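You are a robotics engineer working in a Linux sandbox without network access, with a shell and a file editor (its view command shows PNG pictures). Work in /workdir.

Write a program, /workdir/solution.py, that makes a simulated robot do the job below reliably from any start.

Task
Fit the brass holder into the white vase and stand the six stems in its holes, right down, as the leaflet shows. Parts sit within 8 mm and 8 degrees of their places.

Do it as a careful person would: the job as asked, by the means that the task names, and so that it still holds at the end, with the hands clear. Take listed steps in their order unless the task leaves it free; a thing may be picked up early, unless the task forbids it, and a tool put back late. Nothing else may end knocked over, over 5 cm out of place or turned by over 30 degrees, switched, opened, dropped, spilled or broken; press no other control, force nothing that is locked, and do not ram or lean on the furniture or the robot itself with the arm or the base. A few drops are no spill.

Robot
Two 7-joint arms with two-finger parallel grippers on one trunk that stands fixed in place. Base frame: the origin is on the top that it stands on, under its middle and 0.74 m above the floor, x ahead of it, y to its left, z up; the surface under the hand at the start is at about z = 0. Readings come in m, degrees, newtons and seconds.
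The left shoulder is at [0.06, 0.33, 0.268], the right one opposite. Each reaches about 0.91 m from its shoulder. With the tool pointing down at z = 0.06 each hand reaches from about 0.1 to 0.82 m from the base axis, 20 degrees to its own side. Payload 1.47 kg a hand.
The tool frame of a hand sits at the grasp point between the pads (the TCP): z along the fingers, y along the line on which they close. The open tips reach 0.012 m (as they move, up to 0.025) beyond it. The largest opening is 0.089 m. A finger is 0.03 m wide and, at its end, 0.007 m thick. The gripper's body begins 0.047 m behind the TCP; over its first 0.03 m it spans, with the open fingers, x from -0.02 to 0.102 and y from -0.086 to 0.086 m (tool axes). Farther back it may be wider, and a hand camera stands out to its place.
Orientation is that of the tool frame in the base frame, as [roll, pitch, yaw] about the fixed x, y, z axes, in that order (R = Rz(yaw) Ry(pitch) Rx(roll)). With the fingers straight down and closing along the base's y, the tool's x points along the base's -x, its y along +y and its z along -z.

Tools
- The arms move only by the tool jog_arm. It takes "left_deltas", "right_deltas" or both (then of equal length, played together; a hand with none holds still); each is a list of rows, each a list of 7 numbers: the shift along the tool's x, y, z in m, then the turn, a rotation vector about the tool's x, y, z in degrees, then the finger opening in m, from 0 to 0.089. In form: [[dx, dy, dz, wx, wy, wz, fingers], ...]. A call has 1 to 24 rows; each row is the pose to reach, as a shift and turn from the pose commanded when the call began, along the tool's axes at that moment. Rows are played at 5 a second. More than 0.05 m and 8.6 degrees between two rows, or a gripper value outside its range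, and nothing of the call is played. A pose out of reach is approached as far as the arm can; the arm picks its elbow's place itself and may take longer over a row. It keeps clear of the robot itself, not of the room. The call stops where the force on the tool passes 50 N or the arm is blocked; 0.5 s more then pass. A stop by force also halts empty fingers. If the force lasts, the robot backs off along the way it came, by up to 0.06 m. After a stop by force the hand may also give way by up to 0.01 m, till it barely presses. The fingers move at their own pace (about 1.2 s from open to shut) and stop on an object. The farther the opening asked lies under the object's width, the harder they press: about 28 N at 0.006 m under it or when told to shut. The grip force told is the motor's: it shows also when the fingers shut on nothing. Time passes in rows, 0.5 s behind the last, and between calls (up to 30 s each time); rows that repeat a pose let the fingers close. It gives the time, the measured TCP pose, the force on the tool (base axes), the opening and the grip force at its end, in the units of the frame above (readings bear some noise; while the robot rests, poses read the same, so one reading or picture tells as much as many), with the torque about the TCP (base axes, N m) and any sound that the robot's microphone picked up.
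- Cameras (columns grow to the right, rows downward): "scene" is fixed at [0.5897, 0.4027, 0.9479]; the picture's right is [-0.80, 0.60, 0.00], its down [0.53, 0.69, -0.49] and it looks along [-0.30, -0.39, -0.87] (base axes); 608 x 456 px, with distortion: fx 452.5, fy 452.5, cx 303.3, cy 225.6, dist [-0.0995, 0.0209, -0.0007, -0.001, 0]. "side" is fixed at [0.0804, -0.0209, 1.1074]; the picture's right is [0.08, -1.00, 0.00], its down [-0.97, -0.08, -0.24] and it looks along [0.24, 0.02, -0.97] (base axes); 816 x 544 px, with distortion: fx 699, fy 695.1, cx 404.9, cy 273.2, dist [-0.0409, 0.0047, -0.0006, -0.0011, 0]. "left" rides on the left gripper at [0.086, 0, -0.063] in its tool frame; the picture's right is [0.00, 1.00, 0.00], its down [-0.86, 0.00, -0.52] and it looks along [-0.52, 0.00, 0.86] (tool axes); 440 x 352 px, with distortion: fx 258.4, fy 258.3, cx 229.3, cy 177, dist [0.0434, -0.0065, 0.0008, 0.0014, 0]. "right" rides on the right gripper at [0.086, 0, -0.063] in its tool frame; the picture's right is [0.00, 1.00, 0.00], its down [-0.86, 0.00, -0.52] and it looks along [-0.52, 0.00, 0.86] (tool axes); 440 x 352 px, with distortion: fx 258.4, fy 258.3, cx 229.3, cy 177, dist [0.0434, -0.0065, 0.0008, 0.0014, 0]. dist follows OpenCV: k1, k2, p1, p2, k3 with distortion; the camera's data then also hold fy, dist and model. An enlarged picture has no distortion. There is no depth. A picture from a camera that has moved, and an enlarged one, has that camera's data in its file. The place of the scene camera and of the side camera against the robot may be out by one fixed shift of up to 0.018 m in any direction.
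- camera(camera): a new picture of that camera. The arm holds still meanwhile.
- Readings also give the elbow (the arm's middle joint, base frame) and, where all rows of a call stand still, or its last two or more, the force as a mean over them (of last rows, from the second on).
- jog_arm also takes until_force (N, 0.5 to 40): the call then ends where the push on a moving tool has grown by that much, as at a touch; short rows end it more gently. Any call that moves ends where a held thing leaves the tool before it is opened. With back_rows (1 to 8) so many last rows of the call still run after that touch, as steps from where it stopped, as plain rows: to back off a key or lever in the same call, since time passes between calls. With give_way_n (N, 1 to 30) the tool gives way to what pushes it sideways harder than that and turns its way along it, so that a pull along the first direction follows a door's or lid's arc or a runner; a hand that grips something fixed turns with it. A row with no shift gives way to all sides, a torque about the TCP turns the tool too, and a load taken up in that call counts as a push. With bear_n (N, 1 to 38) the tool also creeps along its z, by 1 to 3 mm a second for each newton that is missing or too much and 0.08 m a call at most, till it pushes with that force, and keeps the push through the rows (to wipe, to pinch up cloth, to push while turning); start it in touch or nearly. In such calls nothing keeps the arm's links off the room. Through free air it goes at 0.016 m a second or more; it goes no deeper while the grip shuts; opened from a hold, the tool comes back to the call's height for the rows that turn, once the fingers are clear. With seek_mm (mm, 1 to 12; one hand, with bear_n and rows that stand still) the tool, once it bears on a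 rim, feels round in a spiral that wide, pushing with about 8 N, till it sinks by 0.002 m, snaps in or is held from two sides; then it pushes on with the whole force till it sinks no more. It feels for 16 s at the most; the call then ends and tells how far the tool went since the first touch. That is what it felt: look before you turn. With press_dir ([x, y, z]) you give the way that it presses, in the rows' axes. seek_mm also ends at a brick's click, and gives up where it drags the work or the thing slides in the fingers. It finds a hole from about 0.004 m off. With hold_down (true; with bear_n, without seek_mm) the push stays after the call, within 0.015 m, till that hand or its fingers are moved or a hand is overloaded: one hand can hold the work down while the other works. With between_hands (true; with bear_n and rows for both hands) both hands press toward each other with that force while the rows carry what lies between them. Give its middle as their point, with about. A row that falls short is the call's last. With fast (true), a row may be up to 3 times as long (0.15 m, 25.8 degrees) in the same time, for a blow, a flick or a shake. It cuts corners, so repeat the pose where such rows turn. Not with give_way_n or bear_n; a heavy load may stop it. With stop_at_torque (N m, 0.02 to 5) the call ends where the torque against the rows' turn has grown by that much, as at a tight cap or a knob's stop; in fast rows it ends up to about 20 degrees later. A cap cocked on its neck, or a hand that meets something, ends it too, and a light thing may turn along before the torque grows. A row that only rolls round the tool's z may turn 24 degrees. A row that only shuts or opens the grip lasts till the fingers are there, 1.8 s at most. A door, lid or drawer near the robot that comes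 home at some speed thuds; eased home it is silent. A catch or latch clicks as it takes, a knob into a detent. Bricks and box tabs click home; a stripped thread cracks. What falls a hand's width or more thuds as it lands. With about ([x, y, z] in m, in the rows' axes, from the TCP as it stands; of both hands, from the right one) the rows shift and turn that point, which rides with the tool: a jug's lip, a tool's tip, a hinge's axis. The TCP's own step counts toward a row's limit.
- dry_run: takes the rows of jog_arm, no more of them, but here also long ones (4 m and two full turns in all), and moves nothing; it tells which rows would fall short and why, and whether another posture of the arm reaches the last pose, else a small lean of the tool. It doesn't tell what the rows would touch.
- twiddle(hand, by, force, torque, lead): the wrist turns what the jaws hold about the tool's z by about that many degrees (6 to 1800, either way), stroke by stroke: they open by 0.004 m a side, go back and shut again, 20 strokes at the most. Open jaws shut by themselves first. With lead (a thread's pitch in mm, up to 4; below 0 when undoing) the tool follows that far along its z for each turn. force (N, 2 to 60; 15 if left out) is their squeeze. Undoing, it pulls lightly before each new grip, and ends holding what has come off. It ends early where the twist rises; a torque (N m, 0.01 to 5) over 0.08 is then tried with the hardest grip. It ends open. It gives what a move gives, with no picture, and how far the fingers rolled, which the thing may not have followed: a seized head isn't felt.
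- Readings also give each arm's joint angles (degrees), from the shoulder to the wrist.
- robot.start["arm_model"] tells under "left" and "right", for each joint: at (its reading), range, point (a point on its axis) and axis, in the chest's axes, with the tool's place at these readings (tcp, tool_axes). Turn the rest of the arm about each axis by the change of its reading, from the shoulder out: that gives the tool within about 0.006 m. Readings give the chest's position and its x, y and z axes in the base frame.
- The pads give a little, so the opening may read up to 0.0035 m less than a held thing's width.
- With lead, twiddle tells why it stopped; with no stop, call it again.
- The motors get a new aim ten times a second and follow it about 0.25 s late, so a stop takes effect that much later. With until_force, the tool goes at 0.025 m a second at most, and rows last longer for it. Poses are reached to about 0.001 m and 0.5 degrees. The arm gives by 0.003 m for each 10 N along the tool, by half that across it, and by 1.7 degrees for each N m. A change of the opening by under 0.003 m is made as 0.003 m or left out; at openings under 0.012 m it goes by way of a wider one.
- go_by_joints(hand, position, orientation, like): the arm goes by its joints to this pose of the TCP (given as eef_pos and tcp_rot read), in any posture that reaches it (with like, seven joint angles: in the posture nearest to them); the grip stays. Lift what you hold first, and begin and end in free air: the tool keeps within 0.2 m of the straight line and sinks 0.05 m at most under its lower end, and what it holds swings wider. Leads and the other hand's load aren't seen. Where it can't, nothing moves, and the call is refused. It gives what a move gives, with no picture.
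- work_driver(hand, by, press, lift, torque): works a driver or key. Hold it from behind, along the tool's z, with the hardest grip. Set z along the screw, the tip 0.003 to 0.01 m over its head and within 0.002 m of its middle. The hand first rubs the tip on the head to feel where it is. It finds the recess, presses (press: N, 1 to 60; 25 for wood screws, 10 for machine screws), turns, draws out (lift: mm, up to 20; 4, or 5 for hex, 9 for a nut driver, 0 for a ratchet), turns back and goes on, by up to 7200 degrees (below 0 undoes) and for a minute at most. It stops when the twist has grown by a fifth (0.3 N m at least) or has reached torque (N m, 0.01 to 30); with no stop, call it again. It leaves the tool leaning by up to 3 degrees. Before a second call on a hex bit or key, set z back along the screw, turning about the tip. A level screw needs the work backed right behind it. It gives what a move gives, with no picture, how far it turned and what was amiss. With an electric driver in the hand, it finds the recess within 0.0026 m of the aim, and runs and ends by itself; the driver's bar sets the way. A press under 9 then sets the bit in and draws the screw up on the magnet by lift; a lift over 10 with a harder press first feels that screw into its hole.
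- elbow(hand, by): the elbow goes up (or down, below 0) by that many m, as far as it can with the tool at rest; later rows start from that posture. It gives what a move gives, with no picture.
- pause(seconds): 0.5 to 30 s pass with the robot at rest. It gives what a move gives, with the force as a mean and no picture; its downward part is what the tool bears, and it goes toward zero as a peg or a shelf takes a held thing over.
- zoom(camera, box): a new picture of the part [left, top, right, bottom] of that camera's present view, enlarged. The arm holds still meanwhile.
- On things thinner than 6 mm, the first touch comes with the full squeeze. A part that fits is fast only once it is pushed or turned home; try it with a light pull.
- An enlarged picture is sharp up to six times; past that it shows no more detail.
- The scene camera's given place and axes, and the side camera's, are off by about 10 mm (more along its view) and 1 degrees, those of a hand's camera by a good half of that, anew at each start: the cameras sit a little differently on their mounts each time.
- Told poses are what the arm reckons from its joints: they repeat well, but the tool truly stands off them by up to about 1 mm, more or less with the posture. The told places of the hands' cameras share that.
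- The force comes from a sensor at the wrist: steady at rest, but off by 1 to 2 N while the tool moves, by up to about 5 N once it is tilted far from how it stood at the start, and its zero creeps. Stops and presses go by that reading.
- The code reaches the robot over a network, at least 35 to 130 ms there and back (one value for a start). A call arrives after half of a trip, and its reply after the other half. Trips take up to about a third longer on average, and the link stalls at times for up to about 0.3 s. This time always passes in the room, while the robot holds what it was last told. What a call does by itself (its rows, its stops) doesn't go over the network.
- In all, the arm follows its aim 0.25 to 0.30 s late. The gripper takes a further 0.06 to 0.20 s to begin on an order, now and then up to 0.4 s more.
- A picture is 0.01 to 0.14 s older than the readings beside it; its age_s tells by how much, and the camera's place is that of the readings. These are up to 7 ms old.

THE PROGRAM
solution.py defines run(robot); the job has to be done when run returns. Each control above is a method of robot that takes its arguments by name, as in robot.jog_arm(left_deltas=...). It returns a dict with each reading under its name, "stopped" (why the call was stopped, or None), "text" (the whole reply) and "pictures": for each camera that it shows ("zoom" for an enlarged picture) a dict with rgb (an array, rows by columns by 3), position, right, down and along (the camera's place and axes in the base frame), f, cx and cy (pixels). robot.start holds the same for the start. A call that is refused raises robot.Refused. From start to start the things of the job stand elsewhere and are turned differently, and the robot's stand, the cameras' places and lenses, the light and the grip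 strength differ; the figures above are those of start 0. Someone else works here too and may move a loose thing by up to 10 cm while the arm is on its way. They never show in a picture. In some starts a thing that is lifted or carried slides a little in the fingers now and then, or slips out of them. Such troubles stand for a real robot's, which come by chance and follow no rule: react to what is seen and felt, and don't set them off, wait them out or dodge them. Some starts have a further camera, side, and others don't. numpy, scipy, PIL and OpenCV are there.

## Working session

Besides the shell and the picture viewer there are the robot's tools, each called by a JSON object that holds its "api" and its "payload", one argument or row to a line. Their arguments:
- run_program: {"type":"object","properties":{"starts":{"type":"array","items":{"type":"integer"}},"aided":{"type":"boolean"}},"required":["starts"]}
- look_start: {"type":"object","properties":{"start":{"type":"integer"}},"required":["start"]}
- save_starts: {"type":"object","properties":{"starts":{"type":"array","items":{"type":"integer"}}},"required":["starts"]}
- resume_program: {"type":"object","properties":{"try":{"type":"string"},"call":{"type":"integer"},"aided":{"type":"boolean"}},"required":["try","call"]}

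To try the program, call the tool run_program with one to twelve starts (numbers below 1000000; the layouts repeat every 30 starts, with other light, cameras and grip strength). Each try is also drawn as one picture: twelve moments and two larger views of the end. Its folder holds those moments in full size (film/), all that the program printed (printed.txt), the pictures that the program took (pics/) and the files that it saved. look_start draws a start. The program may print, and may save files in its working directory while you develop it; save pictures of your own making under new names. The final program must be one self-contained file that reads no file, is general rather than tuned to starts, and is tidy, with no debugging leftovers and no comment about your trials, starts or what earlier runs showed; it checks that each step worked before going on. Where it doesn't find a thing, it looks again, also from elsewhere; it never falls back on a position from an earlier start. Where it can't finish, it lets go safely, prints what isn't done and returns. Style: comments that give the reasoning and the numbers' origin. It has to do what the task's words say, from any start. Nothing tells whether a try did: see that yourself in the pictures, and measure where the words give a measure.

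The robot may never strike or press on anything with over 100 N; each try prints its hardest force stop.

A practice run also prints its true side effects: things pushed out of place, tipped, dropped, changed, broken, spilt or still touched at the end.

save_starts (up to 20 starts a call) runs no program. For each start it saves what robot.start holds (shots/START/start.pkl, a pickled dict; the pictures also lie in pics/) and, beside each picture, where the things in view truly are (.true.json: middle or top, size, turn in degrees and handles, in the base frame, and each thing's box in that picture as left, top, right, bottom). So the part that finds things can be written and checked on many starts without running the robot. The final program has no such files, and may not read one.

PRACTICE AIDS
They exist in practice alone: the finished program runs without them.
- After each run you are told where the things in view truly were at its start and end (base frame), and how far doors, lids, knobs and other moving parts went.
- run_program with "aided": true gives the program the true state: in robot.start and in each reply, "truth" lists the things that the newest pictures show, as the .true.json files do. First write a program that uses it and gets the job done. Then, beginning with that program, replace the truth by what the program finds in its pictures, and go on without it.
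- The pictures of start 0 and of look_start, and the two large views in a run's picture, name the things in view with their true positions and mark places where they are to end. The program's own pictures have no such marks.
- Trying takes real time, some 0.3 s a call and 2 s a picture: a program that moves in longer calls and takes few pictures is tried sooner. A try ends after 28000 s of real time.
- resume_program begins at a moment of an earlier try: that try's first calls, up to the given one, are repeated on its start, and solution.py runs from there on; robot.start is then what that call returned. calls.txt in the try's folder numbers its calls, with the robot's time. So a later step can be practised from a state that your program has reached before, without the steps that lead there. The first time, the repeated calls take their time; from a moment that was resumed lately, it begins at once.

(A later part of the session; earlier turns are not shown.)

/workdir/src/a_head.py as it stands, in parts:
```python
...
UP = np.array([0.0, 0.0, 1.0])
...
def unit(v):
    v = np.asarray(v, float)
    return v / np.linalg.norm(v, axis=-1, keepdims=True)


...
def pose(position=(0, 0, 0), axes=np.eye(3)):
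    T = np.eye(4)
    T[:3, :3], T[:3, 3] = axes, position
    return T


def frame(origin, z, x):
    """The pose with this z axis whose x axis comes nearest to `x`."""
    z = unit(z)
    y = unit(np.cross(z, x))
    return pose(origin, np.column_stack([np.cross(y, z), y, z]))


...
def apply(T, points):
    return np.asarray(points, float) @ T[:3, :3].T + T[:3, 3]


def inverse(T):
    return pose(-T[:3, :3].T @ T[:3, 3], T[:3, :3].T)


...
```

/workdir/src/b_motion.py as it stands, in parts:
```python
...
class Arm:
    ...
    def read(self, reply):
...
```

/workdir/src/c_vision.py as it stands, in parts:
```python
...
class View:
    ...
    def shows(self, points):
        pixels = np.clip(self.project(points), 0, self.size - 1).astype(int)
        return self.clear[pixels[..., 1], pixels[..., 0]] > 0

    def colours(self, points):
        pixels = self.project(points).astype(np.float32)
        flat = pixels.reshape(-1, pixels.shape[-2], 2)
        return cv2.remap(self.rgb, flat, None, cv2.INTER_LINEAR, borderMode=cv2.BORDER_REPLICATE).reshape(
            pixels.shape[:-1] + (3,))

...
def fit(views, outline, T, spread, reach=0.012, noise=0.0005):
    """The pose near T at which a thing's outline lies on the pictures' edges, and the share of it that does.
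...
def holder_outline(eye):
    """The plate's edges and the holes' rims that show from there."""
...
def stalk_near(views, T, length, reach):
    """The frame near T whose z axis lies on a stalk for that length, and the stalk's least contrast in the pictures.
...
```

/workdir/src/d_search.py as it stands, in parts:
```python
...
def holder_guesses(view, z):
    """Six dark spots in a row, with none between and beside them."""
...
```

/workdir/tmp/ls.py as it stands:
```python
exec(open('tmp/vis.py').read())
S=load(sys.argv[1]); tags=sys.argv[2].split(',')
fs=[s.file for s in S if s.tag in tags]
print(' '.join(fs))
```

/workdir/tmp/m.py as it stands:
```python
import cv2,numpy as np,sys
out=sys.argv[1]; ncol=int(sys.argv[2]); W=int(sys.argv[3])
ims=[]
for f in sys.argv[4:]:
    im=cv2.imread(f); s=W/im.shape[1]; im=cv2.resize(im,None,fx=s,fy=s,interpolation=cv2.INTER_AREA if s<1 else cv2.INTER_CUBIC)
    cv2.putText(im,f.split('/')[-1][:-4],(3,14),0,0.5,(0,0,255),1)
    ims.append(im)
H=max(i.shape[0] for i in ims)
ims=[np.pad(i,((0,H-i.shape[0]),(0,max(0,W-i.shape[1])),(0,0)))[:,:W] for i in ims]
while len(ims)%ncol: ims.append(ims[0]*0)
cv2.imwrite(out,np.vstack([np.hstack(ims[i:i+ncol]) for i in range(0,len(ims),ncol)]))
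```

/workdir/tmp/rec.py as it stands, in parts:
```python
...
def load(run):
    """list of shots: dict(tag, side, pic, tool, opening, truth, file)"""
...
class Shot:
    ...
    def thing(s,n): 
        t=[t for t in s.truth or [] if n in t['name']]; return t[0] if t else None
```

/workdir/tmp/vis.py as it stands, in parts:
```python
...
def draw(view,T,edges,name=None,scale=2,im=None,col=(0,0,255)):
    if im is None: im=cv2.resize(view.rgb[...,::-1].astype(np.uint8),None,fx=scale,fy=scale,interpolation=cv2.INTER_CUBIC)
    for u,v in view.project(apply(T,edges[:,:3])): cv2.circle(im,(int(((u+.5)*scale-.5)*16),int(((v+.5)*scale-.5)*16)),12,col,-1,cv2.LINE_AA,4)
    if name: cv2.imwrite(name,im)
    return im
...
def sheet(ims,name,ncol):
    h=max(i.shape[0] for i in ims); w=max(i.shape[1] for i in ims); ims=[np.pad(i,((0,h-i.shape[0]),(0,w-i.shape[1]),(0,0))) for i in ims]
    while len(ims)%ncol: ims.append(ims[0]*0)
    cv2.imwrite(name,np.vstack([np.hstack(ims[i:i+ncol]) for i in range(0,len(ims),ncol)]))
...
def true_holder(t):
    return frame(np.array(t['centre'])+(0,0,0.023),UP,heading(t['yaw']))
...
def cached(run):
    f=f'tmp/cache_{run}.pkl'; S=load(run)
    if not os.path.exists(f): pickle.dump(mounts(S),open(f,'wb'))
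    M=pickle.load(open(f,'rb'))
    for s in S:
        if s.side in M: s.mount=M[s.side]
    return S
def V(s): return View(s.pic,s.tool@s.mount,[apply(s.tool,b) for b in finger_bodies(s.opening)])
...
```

```bash
cd /workdir && awk '/^STEM short/{f=1} f' runs/015_start102/log.txt | head -42 | cut -c1-210 | grep -v "swing\|travel"; python - <<'E'
exec(open('tmp/vis.py').read())
S=load('015_start102')
for s in S:
    if s.tag=='hole_pre': print(s.file[-12:],s.side,[ (t['name'],t['centre'],{k:v for k,v in t.items() if k not in('name','centre','box')}) for t in s.truth if 'short' in t['name']][:1] if s.n>170 and s.n<200 else '')
E
```

```text
STEM short [0.21] [ 0.4  1.  -1.5 -0.1 -0.7  0. ] z 0.0364 pitch -0.68 [0.2006 0.1678 0.0364] [ 0.999   0.0421 -0.0119]
left jog t 248.2 [0.2962 0.1694 0.094 ] err [-0.2 -0.1 -0.2] f [0.6, 1.2, 1.1] m [-0.19, -0.08, 0.1] op 0.03 None
left jog t 249.1 [0.2954 0.1694 0.0687] err [-1.  -0.1 -0.5] f [0.5, 1.3, 1.3] m [-0.2, -0.1, 0.11] op 0.03 None
left jog t 251.1 [0.2964 0.1695 0.0443] err [-0.   0.   0.1] f [0.8, 1.0, 1.2] m [-0.17, -0.07, 0.09] op 0.03 None
left jog t 252.5 [0.2965 0.1696 0.0443] err [0.1 0.1 0.1] f [0.6, 0.8, 1.4] m [-0.16, -0.1, 0.13] op 0.0044 None
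left jog t 253.8 [0.2965 0.1695 0.1345] err [0.1 0.  0.3] f [0.7, 1.0, 0.6] m [-0.16, -0.03, 0.09] op 0.0044 None
SIDE -90
HOLE 0.96 [ 1.2  1.1 -0.3  0.   0.   0.2]
left jog t 260.2 [0.3247 0.0107 0.1895] err [-0.3  0.1 -0.1] f [-1.3, 1.8, 2.2] m [0.28, -0.18, 0.11] op 0.0044 None
HOLE 0.97 [ 0.1  0.1 -0.4  0.  -0.   0. ]
INHAND [0.4] [ 0.  -0.6  0.  -0.7 -0.   0. ]
FOOT [-0.0067  0.9657]
left jog t 261.2 [0.3247 0.0106 0.1893] err [ 0.3 -0.   0.3] f [-1.4, 1.8, 2.2] m [0.29, -0.19, 0.11] op 0.0044 None
left jog t 263.0 [0.3308 0.0072 0.1798] err [-20.    9.8  37.2] f [-0.8, 2.4, 3.5] m [0.24, -0.3, 0.14] op 0.0044 stopped in row 6 (left hand): the force on the tool changed by as much as was asked; the command
DEPTH short 5 [ 0.1 -1.6 38.3]
left jog t 263.8 [0.3203 0.0119 0.1941] err [-1.5  0.2 -1.4] f [-1.3, 1.8, 2.0] m [0.26, -0.19, 0.11] op 0.0044 None
left jog t 264.9 [0.3197 0.0054 0.1902] err [-0.9  0.3 -0.9] f [-1.2, 1.9, 2.2] m [0.27, -0.18, 0.09] op 0.0044 None
HOLE 0.99 [-1.2 -0.2 -0.3  0.   0.   0.1]
INHAND [0.41] [-0.   0.2  0.  -0.5 -0.   0. ]
FOOT [0.     0.9549]
left jog t 265.9 [0.3248 0.0033 0.1838] err [-0.5  0.4 -1.5] f [-1.5, 1.8, 2.2] m [0.29, -0.2, 0.14] op 0.0044 None
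left jog t 268.2 [ 0.3366 -0.0028  0.1634] err [-15.1   7.5  24.5] f [-0.4, 2.0, 1.4] m [0.29, -0.2, 0.11] op 0.0044 stopped in row 9 (left hand): the force on the tool changed by as much as was asked; the comm
DEPTH short 5 [ 0.1  1.4 24.7]
left jog t 269.2 [0.3209 0.0051 0.1907] err [-0.2  0.2  0.1] f [-0.9, 2.2, 2.0] m [0.22, -0.15, 0.06] op 0.0044 None
left jog t 270.3 [0.3219 0.0046 0.192 ] err [0.  0.1 0.8] f [-1.1, 1.9, 2.1] m [0.26, -0.17, 0.08] op 0.0044 None
HOLE 1.0 [ 0.9  0.  -0.4  0.   0.   0.1]
INHAND [0.39] [ 0.  -0.2  0.  -0.5 -0.   0. ]
FOOT [0.0003 0.9397]
left jog t 271.3 [0.3239 0.0031 0.1851] err [-0.4 -0.   0.2] f [-1.2, 1.9, 2.1] m [0.27, -0.19, 0.1] op 0.0044 None
left jog t 273.8 [ 0.338  -0.0033  0.1614] err [-12.8   6.8  22.9] f [-0.9, 2.1, 2.0] m [0.24, -0.18, 0.08] op 0.0044 stopped in row 10 (left hand): the force on the tool changed by as much as was asked; the co
DEPTH short 5 [ 0.2  0.2 22.1]
left jog t 275.1 [0.3206 0.0051 0.1907] err [-0.6  0.  -0.2] f [-1.2, 1.8, 1.9] m [0.25, -0.18, 0.08] op 0.0044 None
left jog t 276.1 [0.3206 0.0052 0.1908] err [-0.3  0.4 -0. ] f [-1.4, 1.7, 2.1] m [0.28, -0.2, 0.12] op 0.0044 None
HOLE 1.0 [ 0.3 -0.1 -0.3  0.   0.  -0.1]
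INHAND [0.42] [-0.   0.1  0.  -0.5 -0.  -0. ]
FOOT [0.0003 0.9512]
left jog t 277.1 [0.3238 0.0037 0.1844] err [-0.5  0.4 -0.4] f [-1.1, 1.7, 2.3] m [0.3, -0.18, 0.08] op 0.0044 None
left jog t 279.3 [ 0.3346 -0.0025  0.1664] err [-16.1   7.4  28. ] f [-1.3, 1.7, 1.4] m [0.27, -0.15, 0.09] op 0.0044 stopped in row 8 (left hand): the force on the tool changed by as much as was asked; the com
DEPTH short 5 [-1.5 -0.8 28.2]
101_zoom.png right 
127_zoom.png left 
153_zoom.png left 
178_zoom.png left 
183_zoom.png left 
189_zoom.png left 
194_zoom.png left 
219_zoom.png left [('short eucalyptus sprig', [0.316, 0.001, 0.194], {'size': [0.037, 0.037, 0.204], 'yaw': 135.0, 'tilt': 33, 'foot_top_z': [0.095, 0.293]})]
224_zoom.png left [('short eucalyptus sprig', [0.311, -0.004, 0.195], {'size': [0.037, 0.037, 0.204], 'yaw': 135.0, 'tilt': 33, 'foot_top_z': [0.096, 0.294]})]
229_zoom.png left [('short eucalyptus sprig', [0.313, -0.004, 0.197], {'size': [0.037, 0.037, 0.204], 'yaw': 135.0, 'tilt': 33, 'foot_top_z': [0.098, 0.296]})]
235_zoom.png left 
240_zoom.png left 
289_zoom.png right 
328_zoom.png left 
333_zoom.png left 
339_zoom.png left 
344_zoom.png left 
349_zoom.png left 
395_zoom.png left 
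```

```bash
cd /workdir && P=runs/015_start102/pics; python tmp/m.py tmp/o.png 3 500 $P/219_zoom.png $P/224_zoom.png $P/229_zoom.png $P/178_zoom.png $P/183_zoom.png $P/395_zoom.png; python - <<'E'
exec(open('tmp/vis.py').read())
np.set_printoptions(suppress=True,precision=4)
S=load('015_start102')
for s in S:
    if s.file[-12:-9] in('219','224','229','178','183','395','153'):
        print(s.file[-12:],s.tool[:3,3],s.tool[:3,2],s.tool[:3,0])
        for t in s.truth: 
            if 'holder' in t['name'] or t['centre'][2]>0.17 and 'long' not in t['name']: print('   ',t['name'],t['centre'],t['yaw'],t.get('tilt'),t.get('foot_top_z'))
E
```

```text
153_zoom.png [ 0.3677 -0.0112  0.2   ] [-0.1525 -0.7811 -0.6054] [ 0.5158  0.4596 -0.723 ]
    brass stem holder [0.431, -0.052, 0.076] -26.0 0 [0.053, 0.099]
    yellow drumstick flower [0.362, -0.017, 0.207] 147.0 19 [0.106, 0.309]
178_zoom.png [ 0.5032 -0.0772  0.1998] [-0.5376 -0.5875 -0.6048] [ 0.0614  0.6881 -0.723 ]
    brass stem holder [0.432, -0.052, 0.076] -27.0 0 [0.053, 0.099]
    yellow drumstick flower [0.5, -0.088, 0.208] 163.0 20 [0.107, 0.31]
183_zoom.png [ 0.5006 -0.0824  0.1986] [-0.5362 -0.5882 -0.6054] [ 0.0614  0.6881 -0.723 ]
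    brass stem holder [0.432, -0.052, 0.076] -27.0 0 [0.053, 0.099]
    yellow drumstick flower [0.498, -0.093, 0.206] 163.0 20 [0.104, 0.308]
219_zoom.png [0.3247 0.0107 0.1895] [-0.0323 -0.8386 -0.5438] [ 0.6547  0.3934 -0.6455]
    brass stem holder [0.431, -0.052, 0.076] -26.0 0 [0.053, 0.099]
    short eucalyptus sprig [0.316, 0.001, 0.194] 135.0 33 [0.095, 0.293]
224_zoom.png [0.3197 0.0054 0.1902] [-0.0323 -0.8386 -0.5438] [ 0.6547  0.3934 -0.6455]
    brass stem holder [0.432, -0.052, 0.076] -26.0 0 [0.053, 0.099]
    short eucalyptus sprig [0.311, -0.004, 0.195] 135.0 33 [0.096, 0.294]
229_zoom.png [0.3219 0.0046 0.192 ] [-0.0344 -0.8384 -0.544 ] [ 0.6537  0.3928 -0.6468]
    brass stem holder [0.431, -0.051, 0.076] -26.0 0 [0.053, 0.099]
    short eucalyptus sprig [0.313, -0.004, 0.197] 135.0 33 [0.098, 0.296]
395_zoom.png [0.3275 0.0119 0.1889] [-0.143  -0.8938 -0.4251] [ 0.6411  0.2435 -0.7278]
    brass stem holder [0.432, -0.052, 0.076] -27.0 0 [0.053, 0.099]
    short eucalyptus sprig [0.319, 0.004, 0.195] 140.0 33 [0.097, 0.293]
```

View /workdir/tmp/o.png

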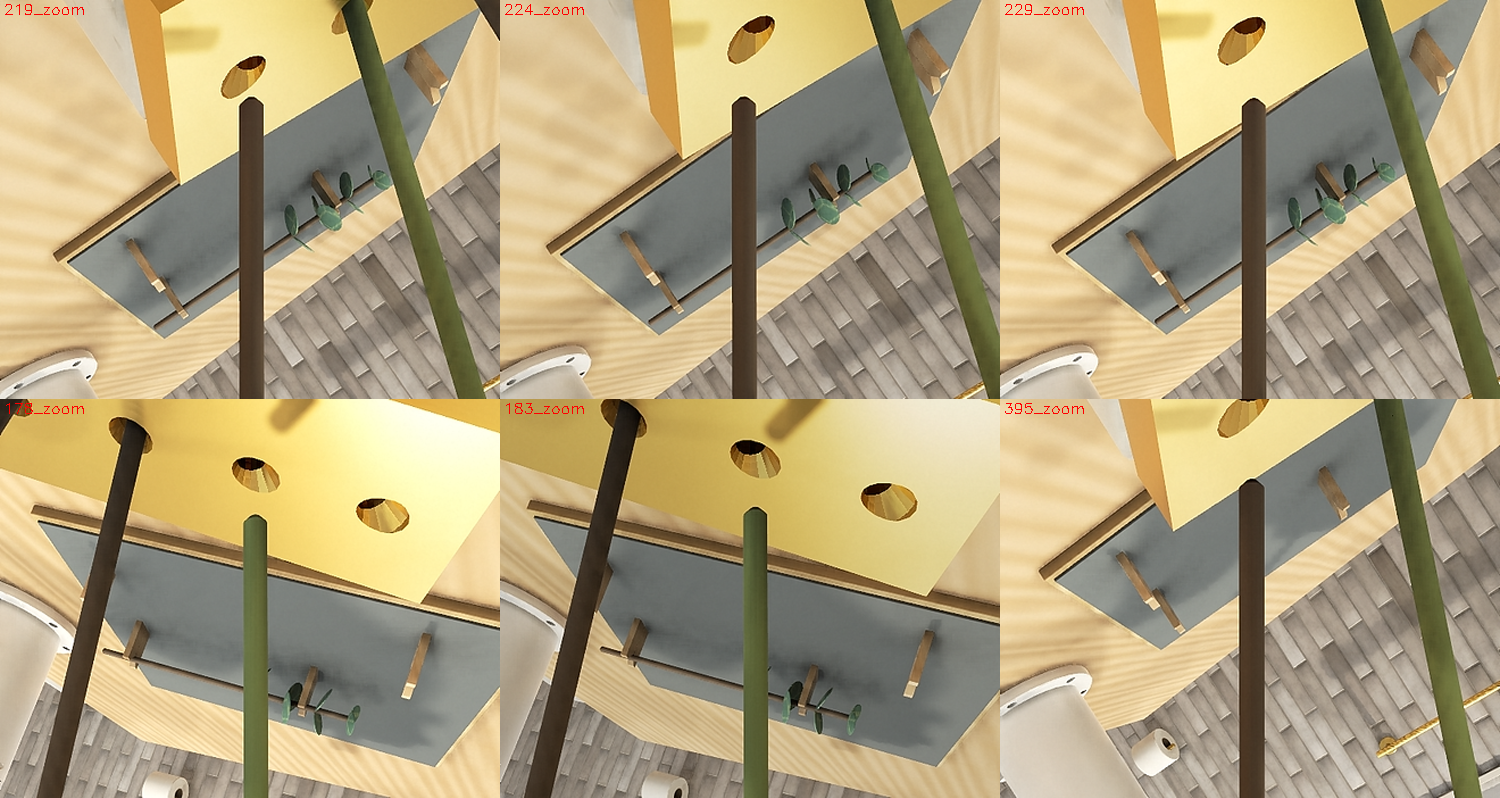

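```bash
cd /workdir && tail -32 runs/015_start102/log.txt | cut -c1-170 | grep -v "travel"; grep -n "TROUBLE\|^PLAN" runs/015_start102/log.txt; cat runs/015_start102/printed.txt; for r in runs/015_*; do echo $r $(grep "^FOOT" $r/log.txt | awk '{gsub(/\[/,""); printf "%.1f ", $2*1000}'); done
```

```text
SURVEY [431.1 -50.9  98.9   1.2  -0.7 153.6] None [('short', array([204. , 170.3,  36. ]))]
PLAN short [(np.float64(8.7), 'left', 5, 30)]
right swing t 485.4 [-45. -25.   0. 120.   0.  85. 115.] dq [ 0.  0. -0. -0. -0.  0. -0.] None
left jog t 487.3 [0.3063 0.5754 0.3559] err [ 0.3 -0.2 -0.2] f [-0.2, -0.2, -0.1] m [0.03, -0.03, -0.02] op 0.0304 None
left swing t 490.0 [   6.   -0.   11.  135.   10.   75. -166.] dq [-4. -0.  4. -0. -0. -0.  0.] None
left jog t 491.5 [0.3397 0.1406 0.1264] err [0.5 0.6 0. ] f [0.3, 0.6, 1.0] m [-0.08, -0.07, -0.01] op 0.0304 None
STALK [0.21]
STEM short [0.21] [ 0.4  2.5 -2.   0.3 -0.1  0. ] z 0.0364 pitch -0.14 [0.2021 0.1678 0.0364] [ 0.9992  0.0395 -0.0024]
left jog t 493.7 [0.2967 0.1714 0.0968] err [ 0.6 -0.1  0.2] f [0.3, 0.3, 1.1] m [-0.03, -0.08, -0.02] op 0.0304 None
left jog t 494.5 [0.297  0.1708 0.0719] err [ 0.9 -0.7  0.3] f [0.2, 0.5, 1.1] m [-0.05, -0.09, -0.02] op 0.0304 None
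left jog t 496.6 [0.2965 0.1715 0.0467] err [0.4 0.  0.1] f [0.2, 0.3, 1.0] m [-0.03, -0.08, -0.01] op 0.0304 None
left jog t 498.2 [0.2966 0.1716 0.0467] err [0.5 0.1 0.1] f [0.3, 0.6, 1.3] m [-0.04, -0.08, 0.0] op 0.0044 None
left jog t 499.7 [0.2961 0.1712 0.1367] err [ 0.  -0.3  0.1] f [0.2, 0.7, 0.8] m [-0.08, -0.08, 0.0] op 0.0044 None
left swing t 502.6 [  9.  -7.  -1. 145.  41.  73. -64.] dq [-1.  0.  1. -0.  0.  0. -0.] None
left swing t 504.6 [ 14. -14.   1. 151.  70.  69.  -7.] dq [-0. -0.  0.  0.  0. -0. -0.] None
left swing t 505.7 [ 14. -12.  -1. 152.  76.  69.   7.] dq [-1.  0.  1. -0.  0.  0. -0.] None
SIDE -90
HOLE 0.92 [-1.5  1.  -0.2  0.   0.  -0.2]
left jog t 507.1 [0.3275 0.0119 0.1889] err [ 0.  -0.   0.3] f [-1.2, 1.9, 3.0] m [0.42, -0.23, 0.1] op 0.0044 None
HOLE 1.0 [ 0.1 -0.2 -0.   0.   0.   0. ]
INHAND [0.45] [-0.   0.1  0.   0.   0.   0. ]
FOOT [0.0003 0.965 ]
left jog t 508.1 [0.3315 0.0098 0.1824] err [ 0.5 -0.5 -0.4] f [-1.1, 2.0, 2.7] m [0.39, -0.23, 0.09] op 0.0044 None
left jog t 511.6 [ 0.3542 -0.0019  0.1405] err [-3.2  1.1  4.1] f [-2.9, 3.5, 3.1] m [0.46, -0.07, 0.09] op 0.0044 stopped in row 14 (left hand): the force on the tool ch
DEPTH short 5 [-0.2  1.   0.3]
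left jog t 512.9 [ 0.3553 -0.002   0.141 ] err [ 1.1 -0.1  0.5] f [-1.2, 2.3, 2.8] m [0.38, -0.23, 0.12] op 0.02 None
left jog t 514.1 [0.3633 0.0519 0.1662] err [0.4 0.2 0.1] f [-1.0, 2.1, 2.8] m [0.37, -0.22, 0.07] op 0.02 None
STANDS [0.37]
left swing t 515.8 [-16. -14.   1. 134.  40.  76.   2.] dq [-1.  0.  1. -0.  0.  0. -0.] None
left swing t 517.5 [-45. -25.   0. 120.   0.  85.   2.] dq [ 2.  0. -1.  0. -0.  0.  0.] None
25:TROUBLE what the right hand held has slipped out
70:PLAN long [(np.float64(9.0), 'left', 3, 40), (np.float64(8.3), 'right', 2, 40)]
97:PLAN long [(np.float64(8.7), 'left', 3, 40)]
126:PLAN flower [(np.float64(8.5), 'left', 1, 40), (np.float64(7.4), 'left', 4, 40)]
156:PLAN flower [(np.float64(8.5), 'left', 1, 40)]
209:PLAN short [(np.float64(8.1), 'left', 5, 40), (np.float64(9.8), 'right', 0, 40)]
269:TROUBLE the short stem does not go down into its hole
296:PLAN short [(np.float64(10.9), 'left', 5, 40), (np.float64(9.1), 'right', 0, 40)]
324:TROUBLE the right hand was stopped: it fell short
341:PLAN short [(np.float64(10.9), 'left', 5, 40)]
401:TROUBLE the short stem does not go down into its hole
426:PLAN short [(np.float64(8.7), 'left', 5, 30)]
Trouble: what the right hand held has slipped out.
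Trouble: the short stem does not go down into its hole.
Trouble: the right hand was stopped: it fell short.
Trouble: the short stem does not go down into its hole.
The holder is in the vase and the six stems stand in it.
runs/015_start100 0.3 0.8 -3.0 -1.0 0.3 -0.2
runs/015_start101 0.5 0.5 0.3 0.5 0.3
runs/015_start102 0.0 -2.0 -1.2 -3.0 -1.5 0.3 0.3 -6.7 0.0 0.3 0.3 -5.2 1.3 -6.5 0.0 0.3 1.0 -3.7 0.3
runs/015_start103 -0.2 -1.2 0.5 -3.7 -1.2 1.5
runs/015_start104 0.8 -0.2 0.5 -1.2 0.8 0.3
runs/015_start105 0.8 0.3 1.3 -2.0 -0.2 1.0
runs/015_start106 1.0 0.3 0.0 -1.0 -1.2 0.0
runs/015_start107 0.5 0.5 0.8 0.3 0.5 -5.5 -8.0 -5.5 -8.0 0.0
runs/015_start108 -0.2 0.8 0.8 -1.0 -2.7 0.3
runs/015_start109 0.3 0.0 0.5 -0.5 1.3 0.5
runs/015_start110 0.5 -0.2 0.8 1.5 0.3 -1.2
runs/015_start111 0.3 -0.2 -0.7 0.0 1.3 -0.7
```

```bash
cd /workdir && export OMP_NUM_THREADS=1 OPENBLAS_NUM_THREADS=1 && cat > tmp/t20.py <<'E'
exec(open('tmp/vis.py').read())
def back(tool, by): return tool @ pose((0, 0, -by))
def stem_grasp(lean):
    c, s = np.cos(np.radians(lean)), np.sin(np.radians(lean))
    return back(frame(0.088 * UP, (-c, 0, -s), (s, 0, -c)), 0.012)
import re
for run in sys.argv[1:]:
    S=cached(run); out=[]
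    for s in S:
        if s.tag!='hole_pre': continue
        v=V(s); T=s.tool@inverse(stem_grasp(40))@pose(0.01*UP)
        T,c=stalk_near([v],T,0.035,0.004)
        across=unit(np.cross(UP,apply(inverse(T),v.eye)))
        off=np.arange(-0.0036,0.00361,0.00004); al=np.arange(0,0.04,0.0005)
        g=apply(T,al[:,None,None]*UP+off[:,None]*across); ok=v.shows(g).all(1)
        col=v.colours(g[ok]); 
        d=np.linalg.norm(ndimage.gaussian_filter1d(col,3,axis=1,order=1),axis=2)
        n=len(off)//2
        w=off[n+30+d[:,n+30:].argmax(1)]-off[d[:,:n-30].argmax(1)]
        out.append(np.median(w)*1000)
    print(run[4:],np.round(out,2))
E
python tmp/t20.py 015_start100 015_start102 015_start103 015_start104 015_start105 015_start108 015_start109 015_start111
```

```text
start100 [4.48 4.32 4.36 4.36 4.36 4.4 ]
start102 [4.4  4.52 4.52 4.56 4.56 4.6  4.6  4.64 4.68 4.56 4.56 4.68 4.4  4.72 4.68 4.68 4.64 4.6  4.84]
start103 [4.24 4.28 4.16 4.28 4.4  4.28]
start104 [4.36 4.36 4.4  4.36 4.32 4.36]
start105 [4.36 4.32 4.36 4.44 4.28 3.84]
start108 [4.44 4.4  4.14 4.56 4.4  4.4 ]
start109 [4.32 4.36 4.36 4.32 4.4  4.4 ]
start111 [4.24 4.4  4.28 4.   4.32 4.44]
```

```bash
cd /workdir && for r in 102 110; do echo == $r; grep -B7 -A1 "slipped out" runs/015_start$r/log.txt | cut -c1-150; grep -n "slip\|left the\|thud" runs/015_start$r/calls.txt | cut -c1-300 | head -3; done; echo; grep -B3 -A6 "does not show" runs/015_start104/log.txt | cut -c1-150; python tmp/ls.py 015_start104 holder_held
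```

```text
== 102
right travel choice 2 cost 2.47 of 88
right swing t 30.5 [ -22.  -22.    0.  148.   -1.   53. -127.] dq [ 0.  0. -0. -0.  0.  0. -0.] None
right jog t 31.9 [ 0.3156 -0.4733  0.1703] err [ 0.   0.9 -0.3] f [-0.1, -0.1, 0.1] m [0.02, -0.01, 0.0] op 0.068 None
HFIT 0.9354066985645934 [-0.5 -0.4 -2.8  0.  -1.4 -0.2]
right jog t 33.4 [ 0.3159 -0.4768  0.0974] err [-0.2  0.1 -0.5] f [-0.1, -0.3, 0.3] m [0.05, -0.02, 0.0] op 0.068 None
right jog t 35.6 [ 0.316  -0.477   0.0574] err [ 0.3 -0.2 -0.5] f [0.0, 0.0, 0.0] m [0.0, -0.01, 0.0] op 0.068 None
right jog t 37.6 [ 0.316  -0.477   0.0577] err [ 0.3 -0.2 -0.2] f [-0.2, -0.1, 0.3] m [0.02, -0.01, 0.01] op 0.052 None
TROUBLE what the right hand held has slipped out
right swing t 40.5 [ -45.  -25.    0.  120.    0.   85. -133.] dq [ 3. -0. -2.  0. -1. -0.  1.] None
== 110
right swing t 30.5 [ -28.    1.  -10.  112.    4.   82. -106.] dq [ 6.  0. -7. -0.  0.  0. -0.] None
right swing t 32.6 [-29.  -4.  -2. 131.  -2.  55. -48.] dq [ 10.  -0. -10.  -0.  -1.   0.   1.] None
right jog t 34.0 [ 0.3987 -0.4964  0.1714] err [-0.2  0.   0.2] f [0.2, 0.2, 0.1] m [-0.03, 0.03, 0.0] op 0.0679 None
HFIT 0.793036750483559 [ 2.6 -1.7 -3.5  0.6 -2.5 -0.2]
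right jog t 35.6 [ 0.3967 -0.499   0.0981] err [-0.8  0.1  0.4] f [0.5, 0.5, -0.2] m [-0.08, 0.08, 0.0] op 0.0679 None
right jog t 37.9 [ 0.3972 -0.498   0.0573] err [-0.4  0.6 -0.4] f [0.1, 0.1, 0.0] m [0.0, 0.01, 0.0] op 0.0679 None
right jog t 40.0 [ 0.3976 -0.4984  0.0577] err [ 0.   0.2 -0. ] f [-0.1, 0.3, -0.1] m [-0.05, -0.02, 0.01] op 0.052 None
TROUBLE what the right hand held has slipped out
right swing t 43.3 [-45. -25.   0. 120.   0.  85. -43.] dq [ 2. -0. -2.  0. -1.  0.  1.] None

right swing t 42.3 [ 28. -18.  -4. 141.  -1.  57.  39.] dq [ 1. -0. -1.  0. -0.  0.  0.] None
HELD 0.59 [-0.2  0.  -0.1  0.1  0.1  0.1]
right jog t 44.0 [ 0.3936 -0.1818  0.1917] err [ 0.3 -0.3 -0.3] f [0.2, 0.2, -1.5] m [0.0, 0.11, 0.0] op 0.0521 None
TROUBLE the holder does not show between the fingers
right travel choice 0 cost 1.63 of 31
right swing t 45.8 [ 19. -52. -54. 156. -44.  67.   4.] dq [-1.  1.  1.  0.  1. -1. -1.] None
right jog t 49.4 [ 0.2895 -0.5025  0.0735] err [-0.4 -0.1  0.2] f [0.2, 0.1, -1.4] m [0.0, 0.12, 0.0] op 0.0521 None
right jog t 51.2 [ 0.2905 -0.5022  0.058 ] err [0.6 0.2 2.7] f [0.3, 0.2, 0.4] m [0.01, 0.14, 0.0] op 0.0521 stopped in row 5 (right hand): the force 
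right jog t 52.4 [ 0.2905 -0.5021  0.0579] err [ 0.   0.1 -0.1] f [0.3, 0.2, 0.0] m [-0.04, 0.04, 0.0] op 0.0673 None
right jog t 53.6 [ 0.2897 -0.5026  0.1384] err [-0.8 -0.4  0.4] f [0.3, -0.1, -0.1] m [0.0, 0.05, 0.0] op 0.0673 None
runs/015_start104/pics/034_right.png runs/015_start104/pics/037_right.png runs/015_start104/pics/078_right.png runs/015_start104/pics/082_right.png runs/015_start104/pics/084_right.png runs/015_start104/pics/088_right.png runs/015_start104/pics/094_right.png
```

```bash
cd /workdir && export OMP_NUM_THREADS=1 && grep -h "^HELD" runs/015_*/log.txt | awk '{print $2}' | sort -n | head -12 | tr '\n' ' '; cat > tmp/t21.py <<'E'
exec(open('tmp/vis.py').read())
S=cached('015_start104'); ims=[]
for s in S:
    if s.tag=='holder_held' and len(ims)<2:
        v=V(s); H=s.tool@inverse(pose((0,0,0.003),np.diag([-1.,1,-1])))
        H,q=fit([v],holder_outline,H,[0.005,0.001,0.005,0.04,0.1,0.02]); print(q)
        E=holder_outline(apply(inverse(H),v.eye)); E=E[v.shows(apply(H,E[:,:3]))]
        ims.append(draw(v,H,E))
sheet(ims,'tmp/o.png',2)
E
python tmp/t21.py
```

```text
0.59 0.64 0.94 0.94 0.95 0.95 0.96 0.96 0.96 0.96 0.96 0.96 0.6201550387596899
0.5891472868217055
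```

View /workdir/tmp/o.png

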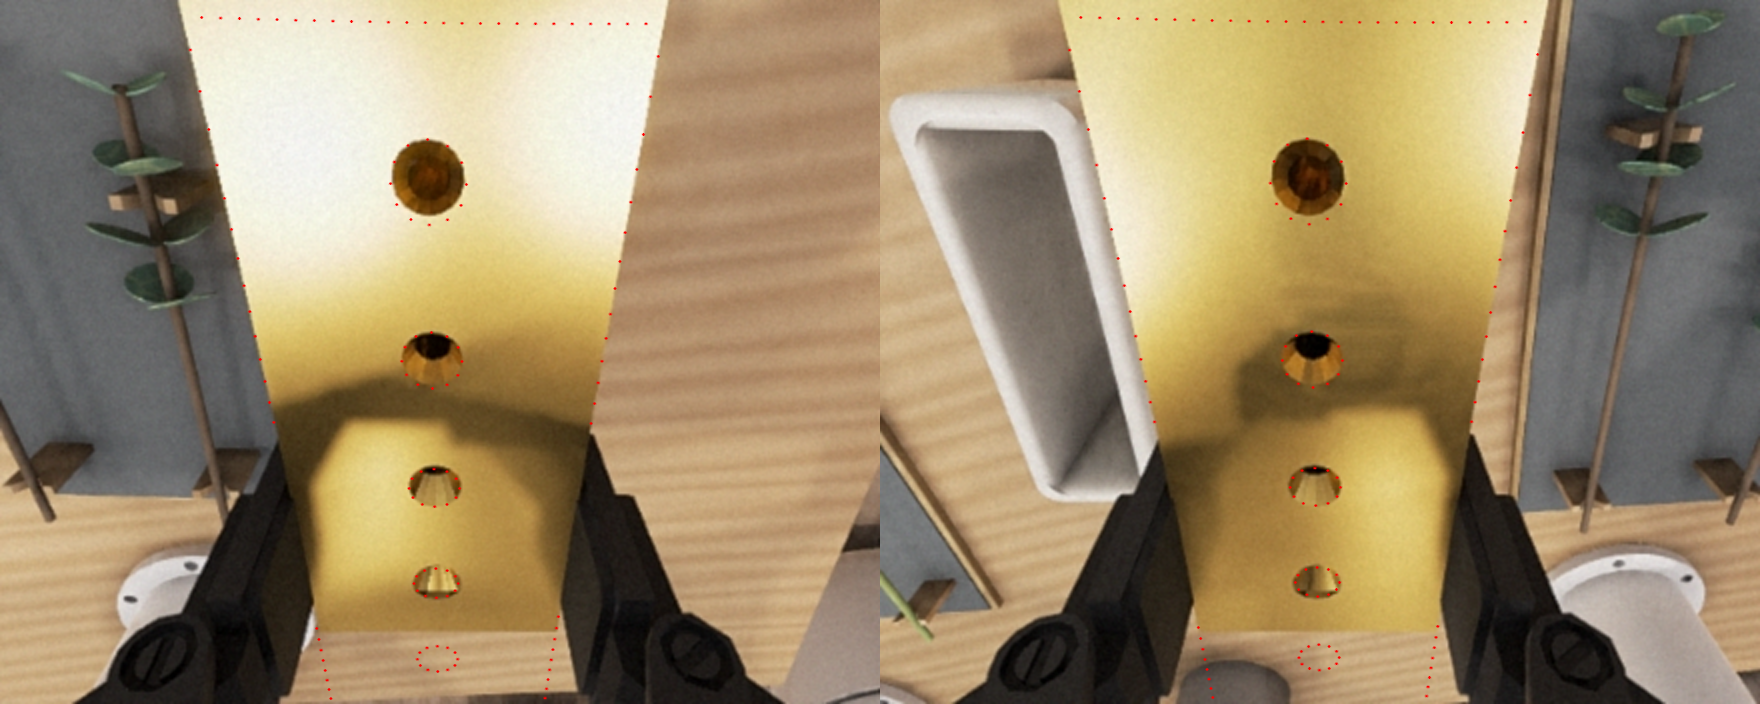

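```bash
cd /workdir && export OMP_NUM_THREADS=1 && grep -h "^SURVEY\|^HFIT" runs/015_start104/log.txt | cut -c1-120; grep -h "^HFIT" runs/015_*/log.txt | awk '{printf "%.2f ", $2}'; cat > tmp/t22.py <<'E'
exec(open('tmp/vis.py').read())
for run in sys.argv[1:]:
  S=cached(run); n=0
  for s in S:
    if s.tag=='survey':
        n+=1
        if n>5: break
        v=V(s); t=s.thing('holder')
        for z in (0.052,0.099,0.125):
            for T,sc in holder_guesses(v,z):
                if sc>0.6:
                    T2,q=fit([v],holder_outline,T,[0.004,0.004,0.006,0.06,0.08,0.04])
                    print(run[-3:],n,z,round(sc,2),round(q,2),off(T2,true_holder(t)) if t else None)
E
python tmp/t22.py 015_start104
```

```text
SURVEY [ 292.9 -502.    58.2   -3.3   -1.4  175.2] [402.7 -80.8  85.    0.    0.  166.1] [('flower', array([187.4, 152.3
HFIT 0.901565995525727 [-1.   0.5 -3.7  0.9 -1.8  0. ]
SURVEY [ 347.4 -506.9   57.3    0.5   -2.2  175.3] [402.7 -80.8  85.    0.    0.  166.2] [('flower', array([187.3, 152. 
HFIT 0.9360613810741688 [-0.7 -0.3 -2.9  1.  -0.  -0. ]
0.96 0.92 0.94 0.97 0.89 0.90 0.94 0.88 0.95 0.96 0.96 0.99 0.79 0.79 0.90 104 1 0.052 0.68 0.32 [-203.61 -485.     -0.68    0.29   -2.53  -29.02]
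104 1 0.052 0.66 0.29 [-242.97 -495.73   -2.31    0.35   -0.97  -34.13]
104 1 0.052 0.65 0.25 [-55.48 650.03  -6.94   0.78  -3.66  44.99]
104 1 0.099 0.68 0.36 [ 33.77 469.77  43.47   0.24   0.01  42.67]
104 1 0.099 0.68 0.33 [ 161.5  -720.73   43.92    3.07    8.4   -40.68]
104 1 0.099 0.67 0.29 [ -12.27 -811.3    42.74   -2.98    2.33   -4.51]
104 1 0.125 0.72 0.28 [-117.04 -669.54   71.44    0.33    0.04  -48.26]
104 1 0.125 0.69 0.26 [-156.41 -530.39   68.43    2.43    3.86  -40.66]
104 1 0.125 0.68 0.2 [ 123.37 -745.89   77.01   -0.87   -1.89   -0.55]
104 2 0.052 0.69 0.3 [ -48.93 -815.25   -3.43    1.06    1.38  -41.49]
104 2 0.052 0.66 0.31 [ -21.83 -811.44   -6.22    0.94   -0.69  -42.83]
104 2 0.052 0.65 0.31 [-58.95 828.1    0.82  -0.18   0.92  31.46]
104 2 0.099 0.67 0.26 [ 161.04 -771.81   43.44   -0.87    1.2   -39.83]
104 2 0.099 0.65 0.23 [ 119.33 -686.35   47.25   -1.15   -2.77  -20.16]
104 2 0.099 0.63 0.26 [  98.19 -677.22   42.64    0.69    1.2   -21.53]
104 2 0.125 0.64 0.35 [  34.06 -686.21   52.74   -5.88   -0.15   -4.1 ]
104 2 0.125 0.63 0.28 [  83.78 -689.22   72.65   -1.11   -1.33  -20.73]
104 2 0.125 0.63 0.28 [ 172.93 -830.87   77.11   -0.8    -0.61  -27.3 ]
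104 3 0.052 0.76 0.32 [ 83.69 401.94  -3.94   0.14   0.32  57.67]
104 3 0.052 0.74 0.25 [-283.8  -282.8     3.15    2.4     0.64  -84.58]
104 3 0.052 0.74 0.35 [186.03 425.01   0.2   -0.76   2.98  36.64]
104 3 0.099 0.82 0.37 [154.72 426.19  42.01   0.4   -1.07  45.48]
104 3 0.099 0.79 0.29 [183.77 442.4   45.53   1.56   0.96  45.47]
104 3 0.099 0.77 0.33 [148.87 438.16  42.86  -0.13  -0.46  48.3 ]
104 3 0.125 0.86 0.35 [131.61 435.42  73.45  -0.22  -0.8   41.17]
104 3 0.125 0.84 0.31 [175.3  431.01  68.23  -0.99   2.32  42.5 ]
104 3 0.125 0.83 0.32 [158.99 413.66  67.22  -1.76   2.63  47.56]
104 4 0.052 0.81 0.61 [-25.23  -0.82  -2.17   1.91  -2.34  -0.55]
104 4 0.052 0.79 0.6 [-51.68  -1.32  -1.52   1.23  -2.61  -0.79]
104 4 0.052 0.75 0.27 [-260.07 -323.7    -8.42   -3.73   -3.77  -85.97]
104 4 0.099 0.79 0.23 [-125.99  147.49   43.4     1.     -4.     34.68]
104 4 0.099 0.69 0.28 [ 160.21 -198.19   46.27   -1.33   -0.79  -18.61]
104 4 0.099 0.69 0.3 [-82.87 180.11  44.03  -0.11  -4.55  32.67]
104 4 0.125 0.74 0.27 [-89.51 170.17  64.03   2.4   -6.98  42.17]
104 4 0.125 0.73 0.27 [-111.82  150.15   70.88   -0.82   -3.53   36.72]
104 4 0.125 0.71 0.49 [-211.8  -277.76   69.22   -4.47    2.13  -83.61]
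104 5 0.052 1.0 0.91 [ 1.2  -0.87  3.21 -1.02  2.1   0.28]
104 5 0.052 1.0 0.91 [ 1.2  -0.87  3.23 -1.02  2.11  0.28]
104 5 0.052 1.0 0.91 [ 1.2  -0.87  3.19 -1.02  2.09  0.28]
104 5 0.099 0.75 0.26 [108.57 -35.13  41.18   1.53   2.59 -32.51]
104 5 0.099 0.69 0.35 [ 63.01  -5.75  46.06   0.08  -1.69 -38.07]
104 5 0.099 0.67 0.33 [ 3.16 29.44 35.59  0.44  0.74  0.09]
104 5 0.125 0.76 0.32 [ 98.28 -13.9   72.4    0.59  -1.66 -43.75]
104 5 0.125 0.75 0.33 [-109.83  100.59   67.7     3.28   -5.88   41.33]
104 5 0.125 0.7 0.27 [-91.6  111.54  71.84  -0.5    5.84  36.49]
```

```bash
cd /workdir && export OMP_NUM_THREADS=1 && sed -n '/^SURVEY/,/^TROUBLE/p' runs/015_start104/log.txt | head -16 | cut -c1-140; cat > tmp/t23.py <<'E'
exec(open('tmp/vis.py').read())
S=cached('015_start104')
for s in S:
    t=s.thing('holder')
    if t and s.n<100: print(s.n,s.tag,t['centre'],t['yaw'], s.tool[:3,3].round(3)*1000 if s.tool is not None else '')
E
python tmp/t23.py;  python tmp/m.py tmp/o.png 3 440 $(python tmp/ls.py 015_start104 holder_look | cut -d' ' -f1-2) runs/015_start104/pics/034_right.png
```

```text
SURVEY [ 292.9 -502.    58.2   -3.3   -1.4  175.2] [402.7 -80.8  85.    0.    0.  166.1] [('flower', array([187.4, 152.3,  36. ])), ('flower
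right jog t 25.9 [ 0.3611 -0.565   0.3213] err [ 0.6  0.5 -0.3] f [0.0, 0.1, 0.0] m [-0.01, 0.0, 0.0] op 0.068 None
right travel choice 1 cost 2.99 of 65
right swing t 28.5 [ -6. -23. -28. 127. -11.  89. -79.] dq [-0.  0.  0.  0.  0. -0. -0.] None
right swing t 31.1 [ 15. -54. -39. 160. -32.  67.   6.] dq [-2.  1.  2.  0.  2. -1. -2.] None
right jog t 32.5 [ 0.2885 -0.5036  0.1713] err [-0.1  0.   0.2] f [0.5, 0.2, -0.1] m [-0.04, 0.09, 0.0] op 0.068 None
HFIT 0.901565995525727 [-1.   0.5 -3.7  0.9 -1.8  0. ]
right jog t 33.9 [ 0.2944 -0.5023  0.0972] err [ 0.6  0.3 -0.3] f [0.4, 0.3, -0.4] m [-0.03, 0.05, 0.01] op 0.068 None
right jog t 36.2 [ 0.2943 -0.502   0.0577] err [0.3 0.6 0.2] f [0.1, 0.0, -0.1] m [0.0, 0.02, 0.0] op 0.068 None
right jog t 38.2 [ 0.2942 -0.5019  0.0581] err [0.2 0.7 0.6] f [0.4, 0.1, 0.1] m [-0.06, 0.02, -0.02] op 0.0521 None
right jog t 39.5 [ 0.2939 -0.5018  0.1582] err [-0.1  0.8  0.7] f [0.2, 0.0, -1.5] m [0.0, 0.11, 0.0] op 0.0521 None
HELD 0.64 [-4.2 -0.9 -0.3 -0.1 -0.3 -0.2]
right travel choice 0 cost 0.96 of 91
right swing t 42.3 [ 28. -18.  -4. 141.  -1.  57.  39.] dq [ 1. -0. -1.  0. -0.  0.  0.] None
HELD 0.59 [-0.2  0.  -0.1  0.1  0.1  0.1]
right jog t 44.0 [ 0.3936 -0.1818  0.1917] err [ 0.3 -0.3 -0.3] f [0.2, 0.2, -1.5] m [0.0, 0.11, 0.0] op 0.0521 None
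0 start [0.294, -0.503, 0.032] 175.0 
0 start [0.294, -0.503, 0.032] 175.0 [ 354. -166.  347.]
0 start [0.294, -0.503, 0.032] 175.0 [360. 155. 343.]
0 start [0.294, -0.503, 0.032] 175.0 
1 finger_open [0.294, -0.503, 0.032] 175.0 [360. 155. 343.]
2 finger_open [0.294, -0.503, 0.032] 175.0 [360. 155. 343.]
3 finger_open [0.294, -0.503, 0.032] 175.0 [360. 155. 343.]
4 finger_open [0.294, -0.503, 0.032] 175.0 [ 354. -166.  347.]
5 finger_open [0.294, -0.503, 0.032] 175.0 [ 354. -166.  347.]
6 finger_open [0.294, -0.503, 0.032] 175.0 [ 354. -166.  347.]
9 survey [0.294, -0.503, 0.032] 175.0 [391. 100. 322.]
11 survey [0.294, -0.503, 0.032] 175.0 [388. 316. 321.]
14 survey [0.294, -0.503, 0.032] 175.0 [ 412. -121.  322.]
16 survey [0.294, -0.503, 0.032] 175.0 [ 370. -365.  322.]
18 survey [0.294, -0.503, 0.032] 175.0 [ 361. -566.  321.]
22 holder_look [0.294, -0.503, 0.032] 175.0 [ 294. -443.  172.]
24 holder_look [0.294, -0.503, 0.032] 175.0 [ 288. -504.  171.]
29 holder_held [0.351, -0.506, 0.132] 176.0 [ 294. -502.  158.]
31 holder_held [0.449, -0.197, 0.166] 166.0 [ 393. -183.  192.]
40 survey [0.348, -0.507, 0.032] 175.0 [391. 102. 322.]
42 survey [0.348, -0.507, 0.032] 175.0 [387. 316. 322.]
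47 survey [0.348, -0.507, 0.032] 175.0 [ 411. -120.  321.]
49 survey [0.348, -0.507, 0.032] 175.0 [ 372. -365.  322.]
54 survey [0.348, -0.507, 0.032] 175.0 [ 381. -530.  322.]
57 holder_look [0.348, -0.507, 0.032] 175.0 [ 343. -570.  168.]
59 holder_look [0.348, -0.507, 0.032] 175.0 [ 348. -510.  170.]
64 holder_held [0.349, -0.506, 0.131] 175.0 [ 348. -506.  157.]
67 holder_held [0.392, -0.181, 0.166] -13.0 [ 393. -181.  191.]
69 holder_held [0.44, 0.013, 0.166] -14.0 [441.  13. 192.]
72 holder_held [0.403, -0.078, 0.132] -14.0 [406. -73. 156.]
77 holder_held [0.406, -0.079, 0.082] -14.0 [406. -79. 108.]
80 holder_seated [0.406, -0.08, 0.076] -14.0 [407. -78. 207.]
84 stem_look [0.406, -0.08, 0.076] -14.0 [ 314. -346.  125.]
86 stem_look [0.406, -0.08, 0.076] -14.0 [ 324. -276.  125.]
94 hole_look [0.406, -0.08, 0.076] -14.0 [432. -24. 228.]
96 hole_pre [0.406, -0.08, 0.076] -14.0 [429. -77. 205.]
```

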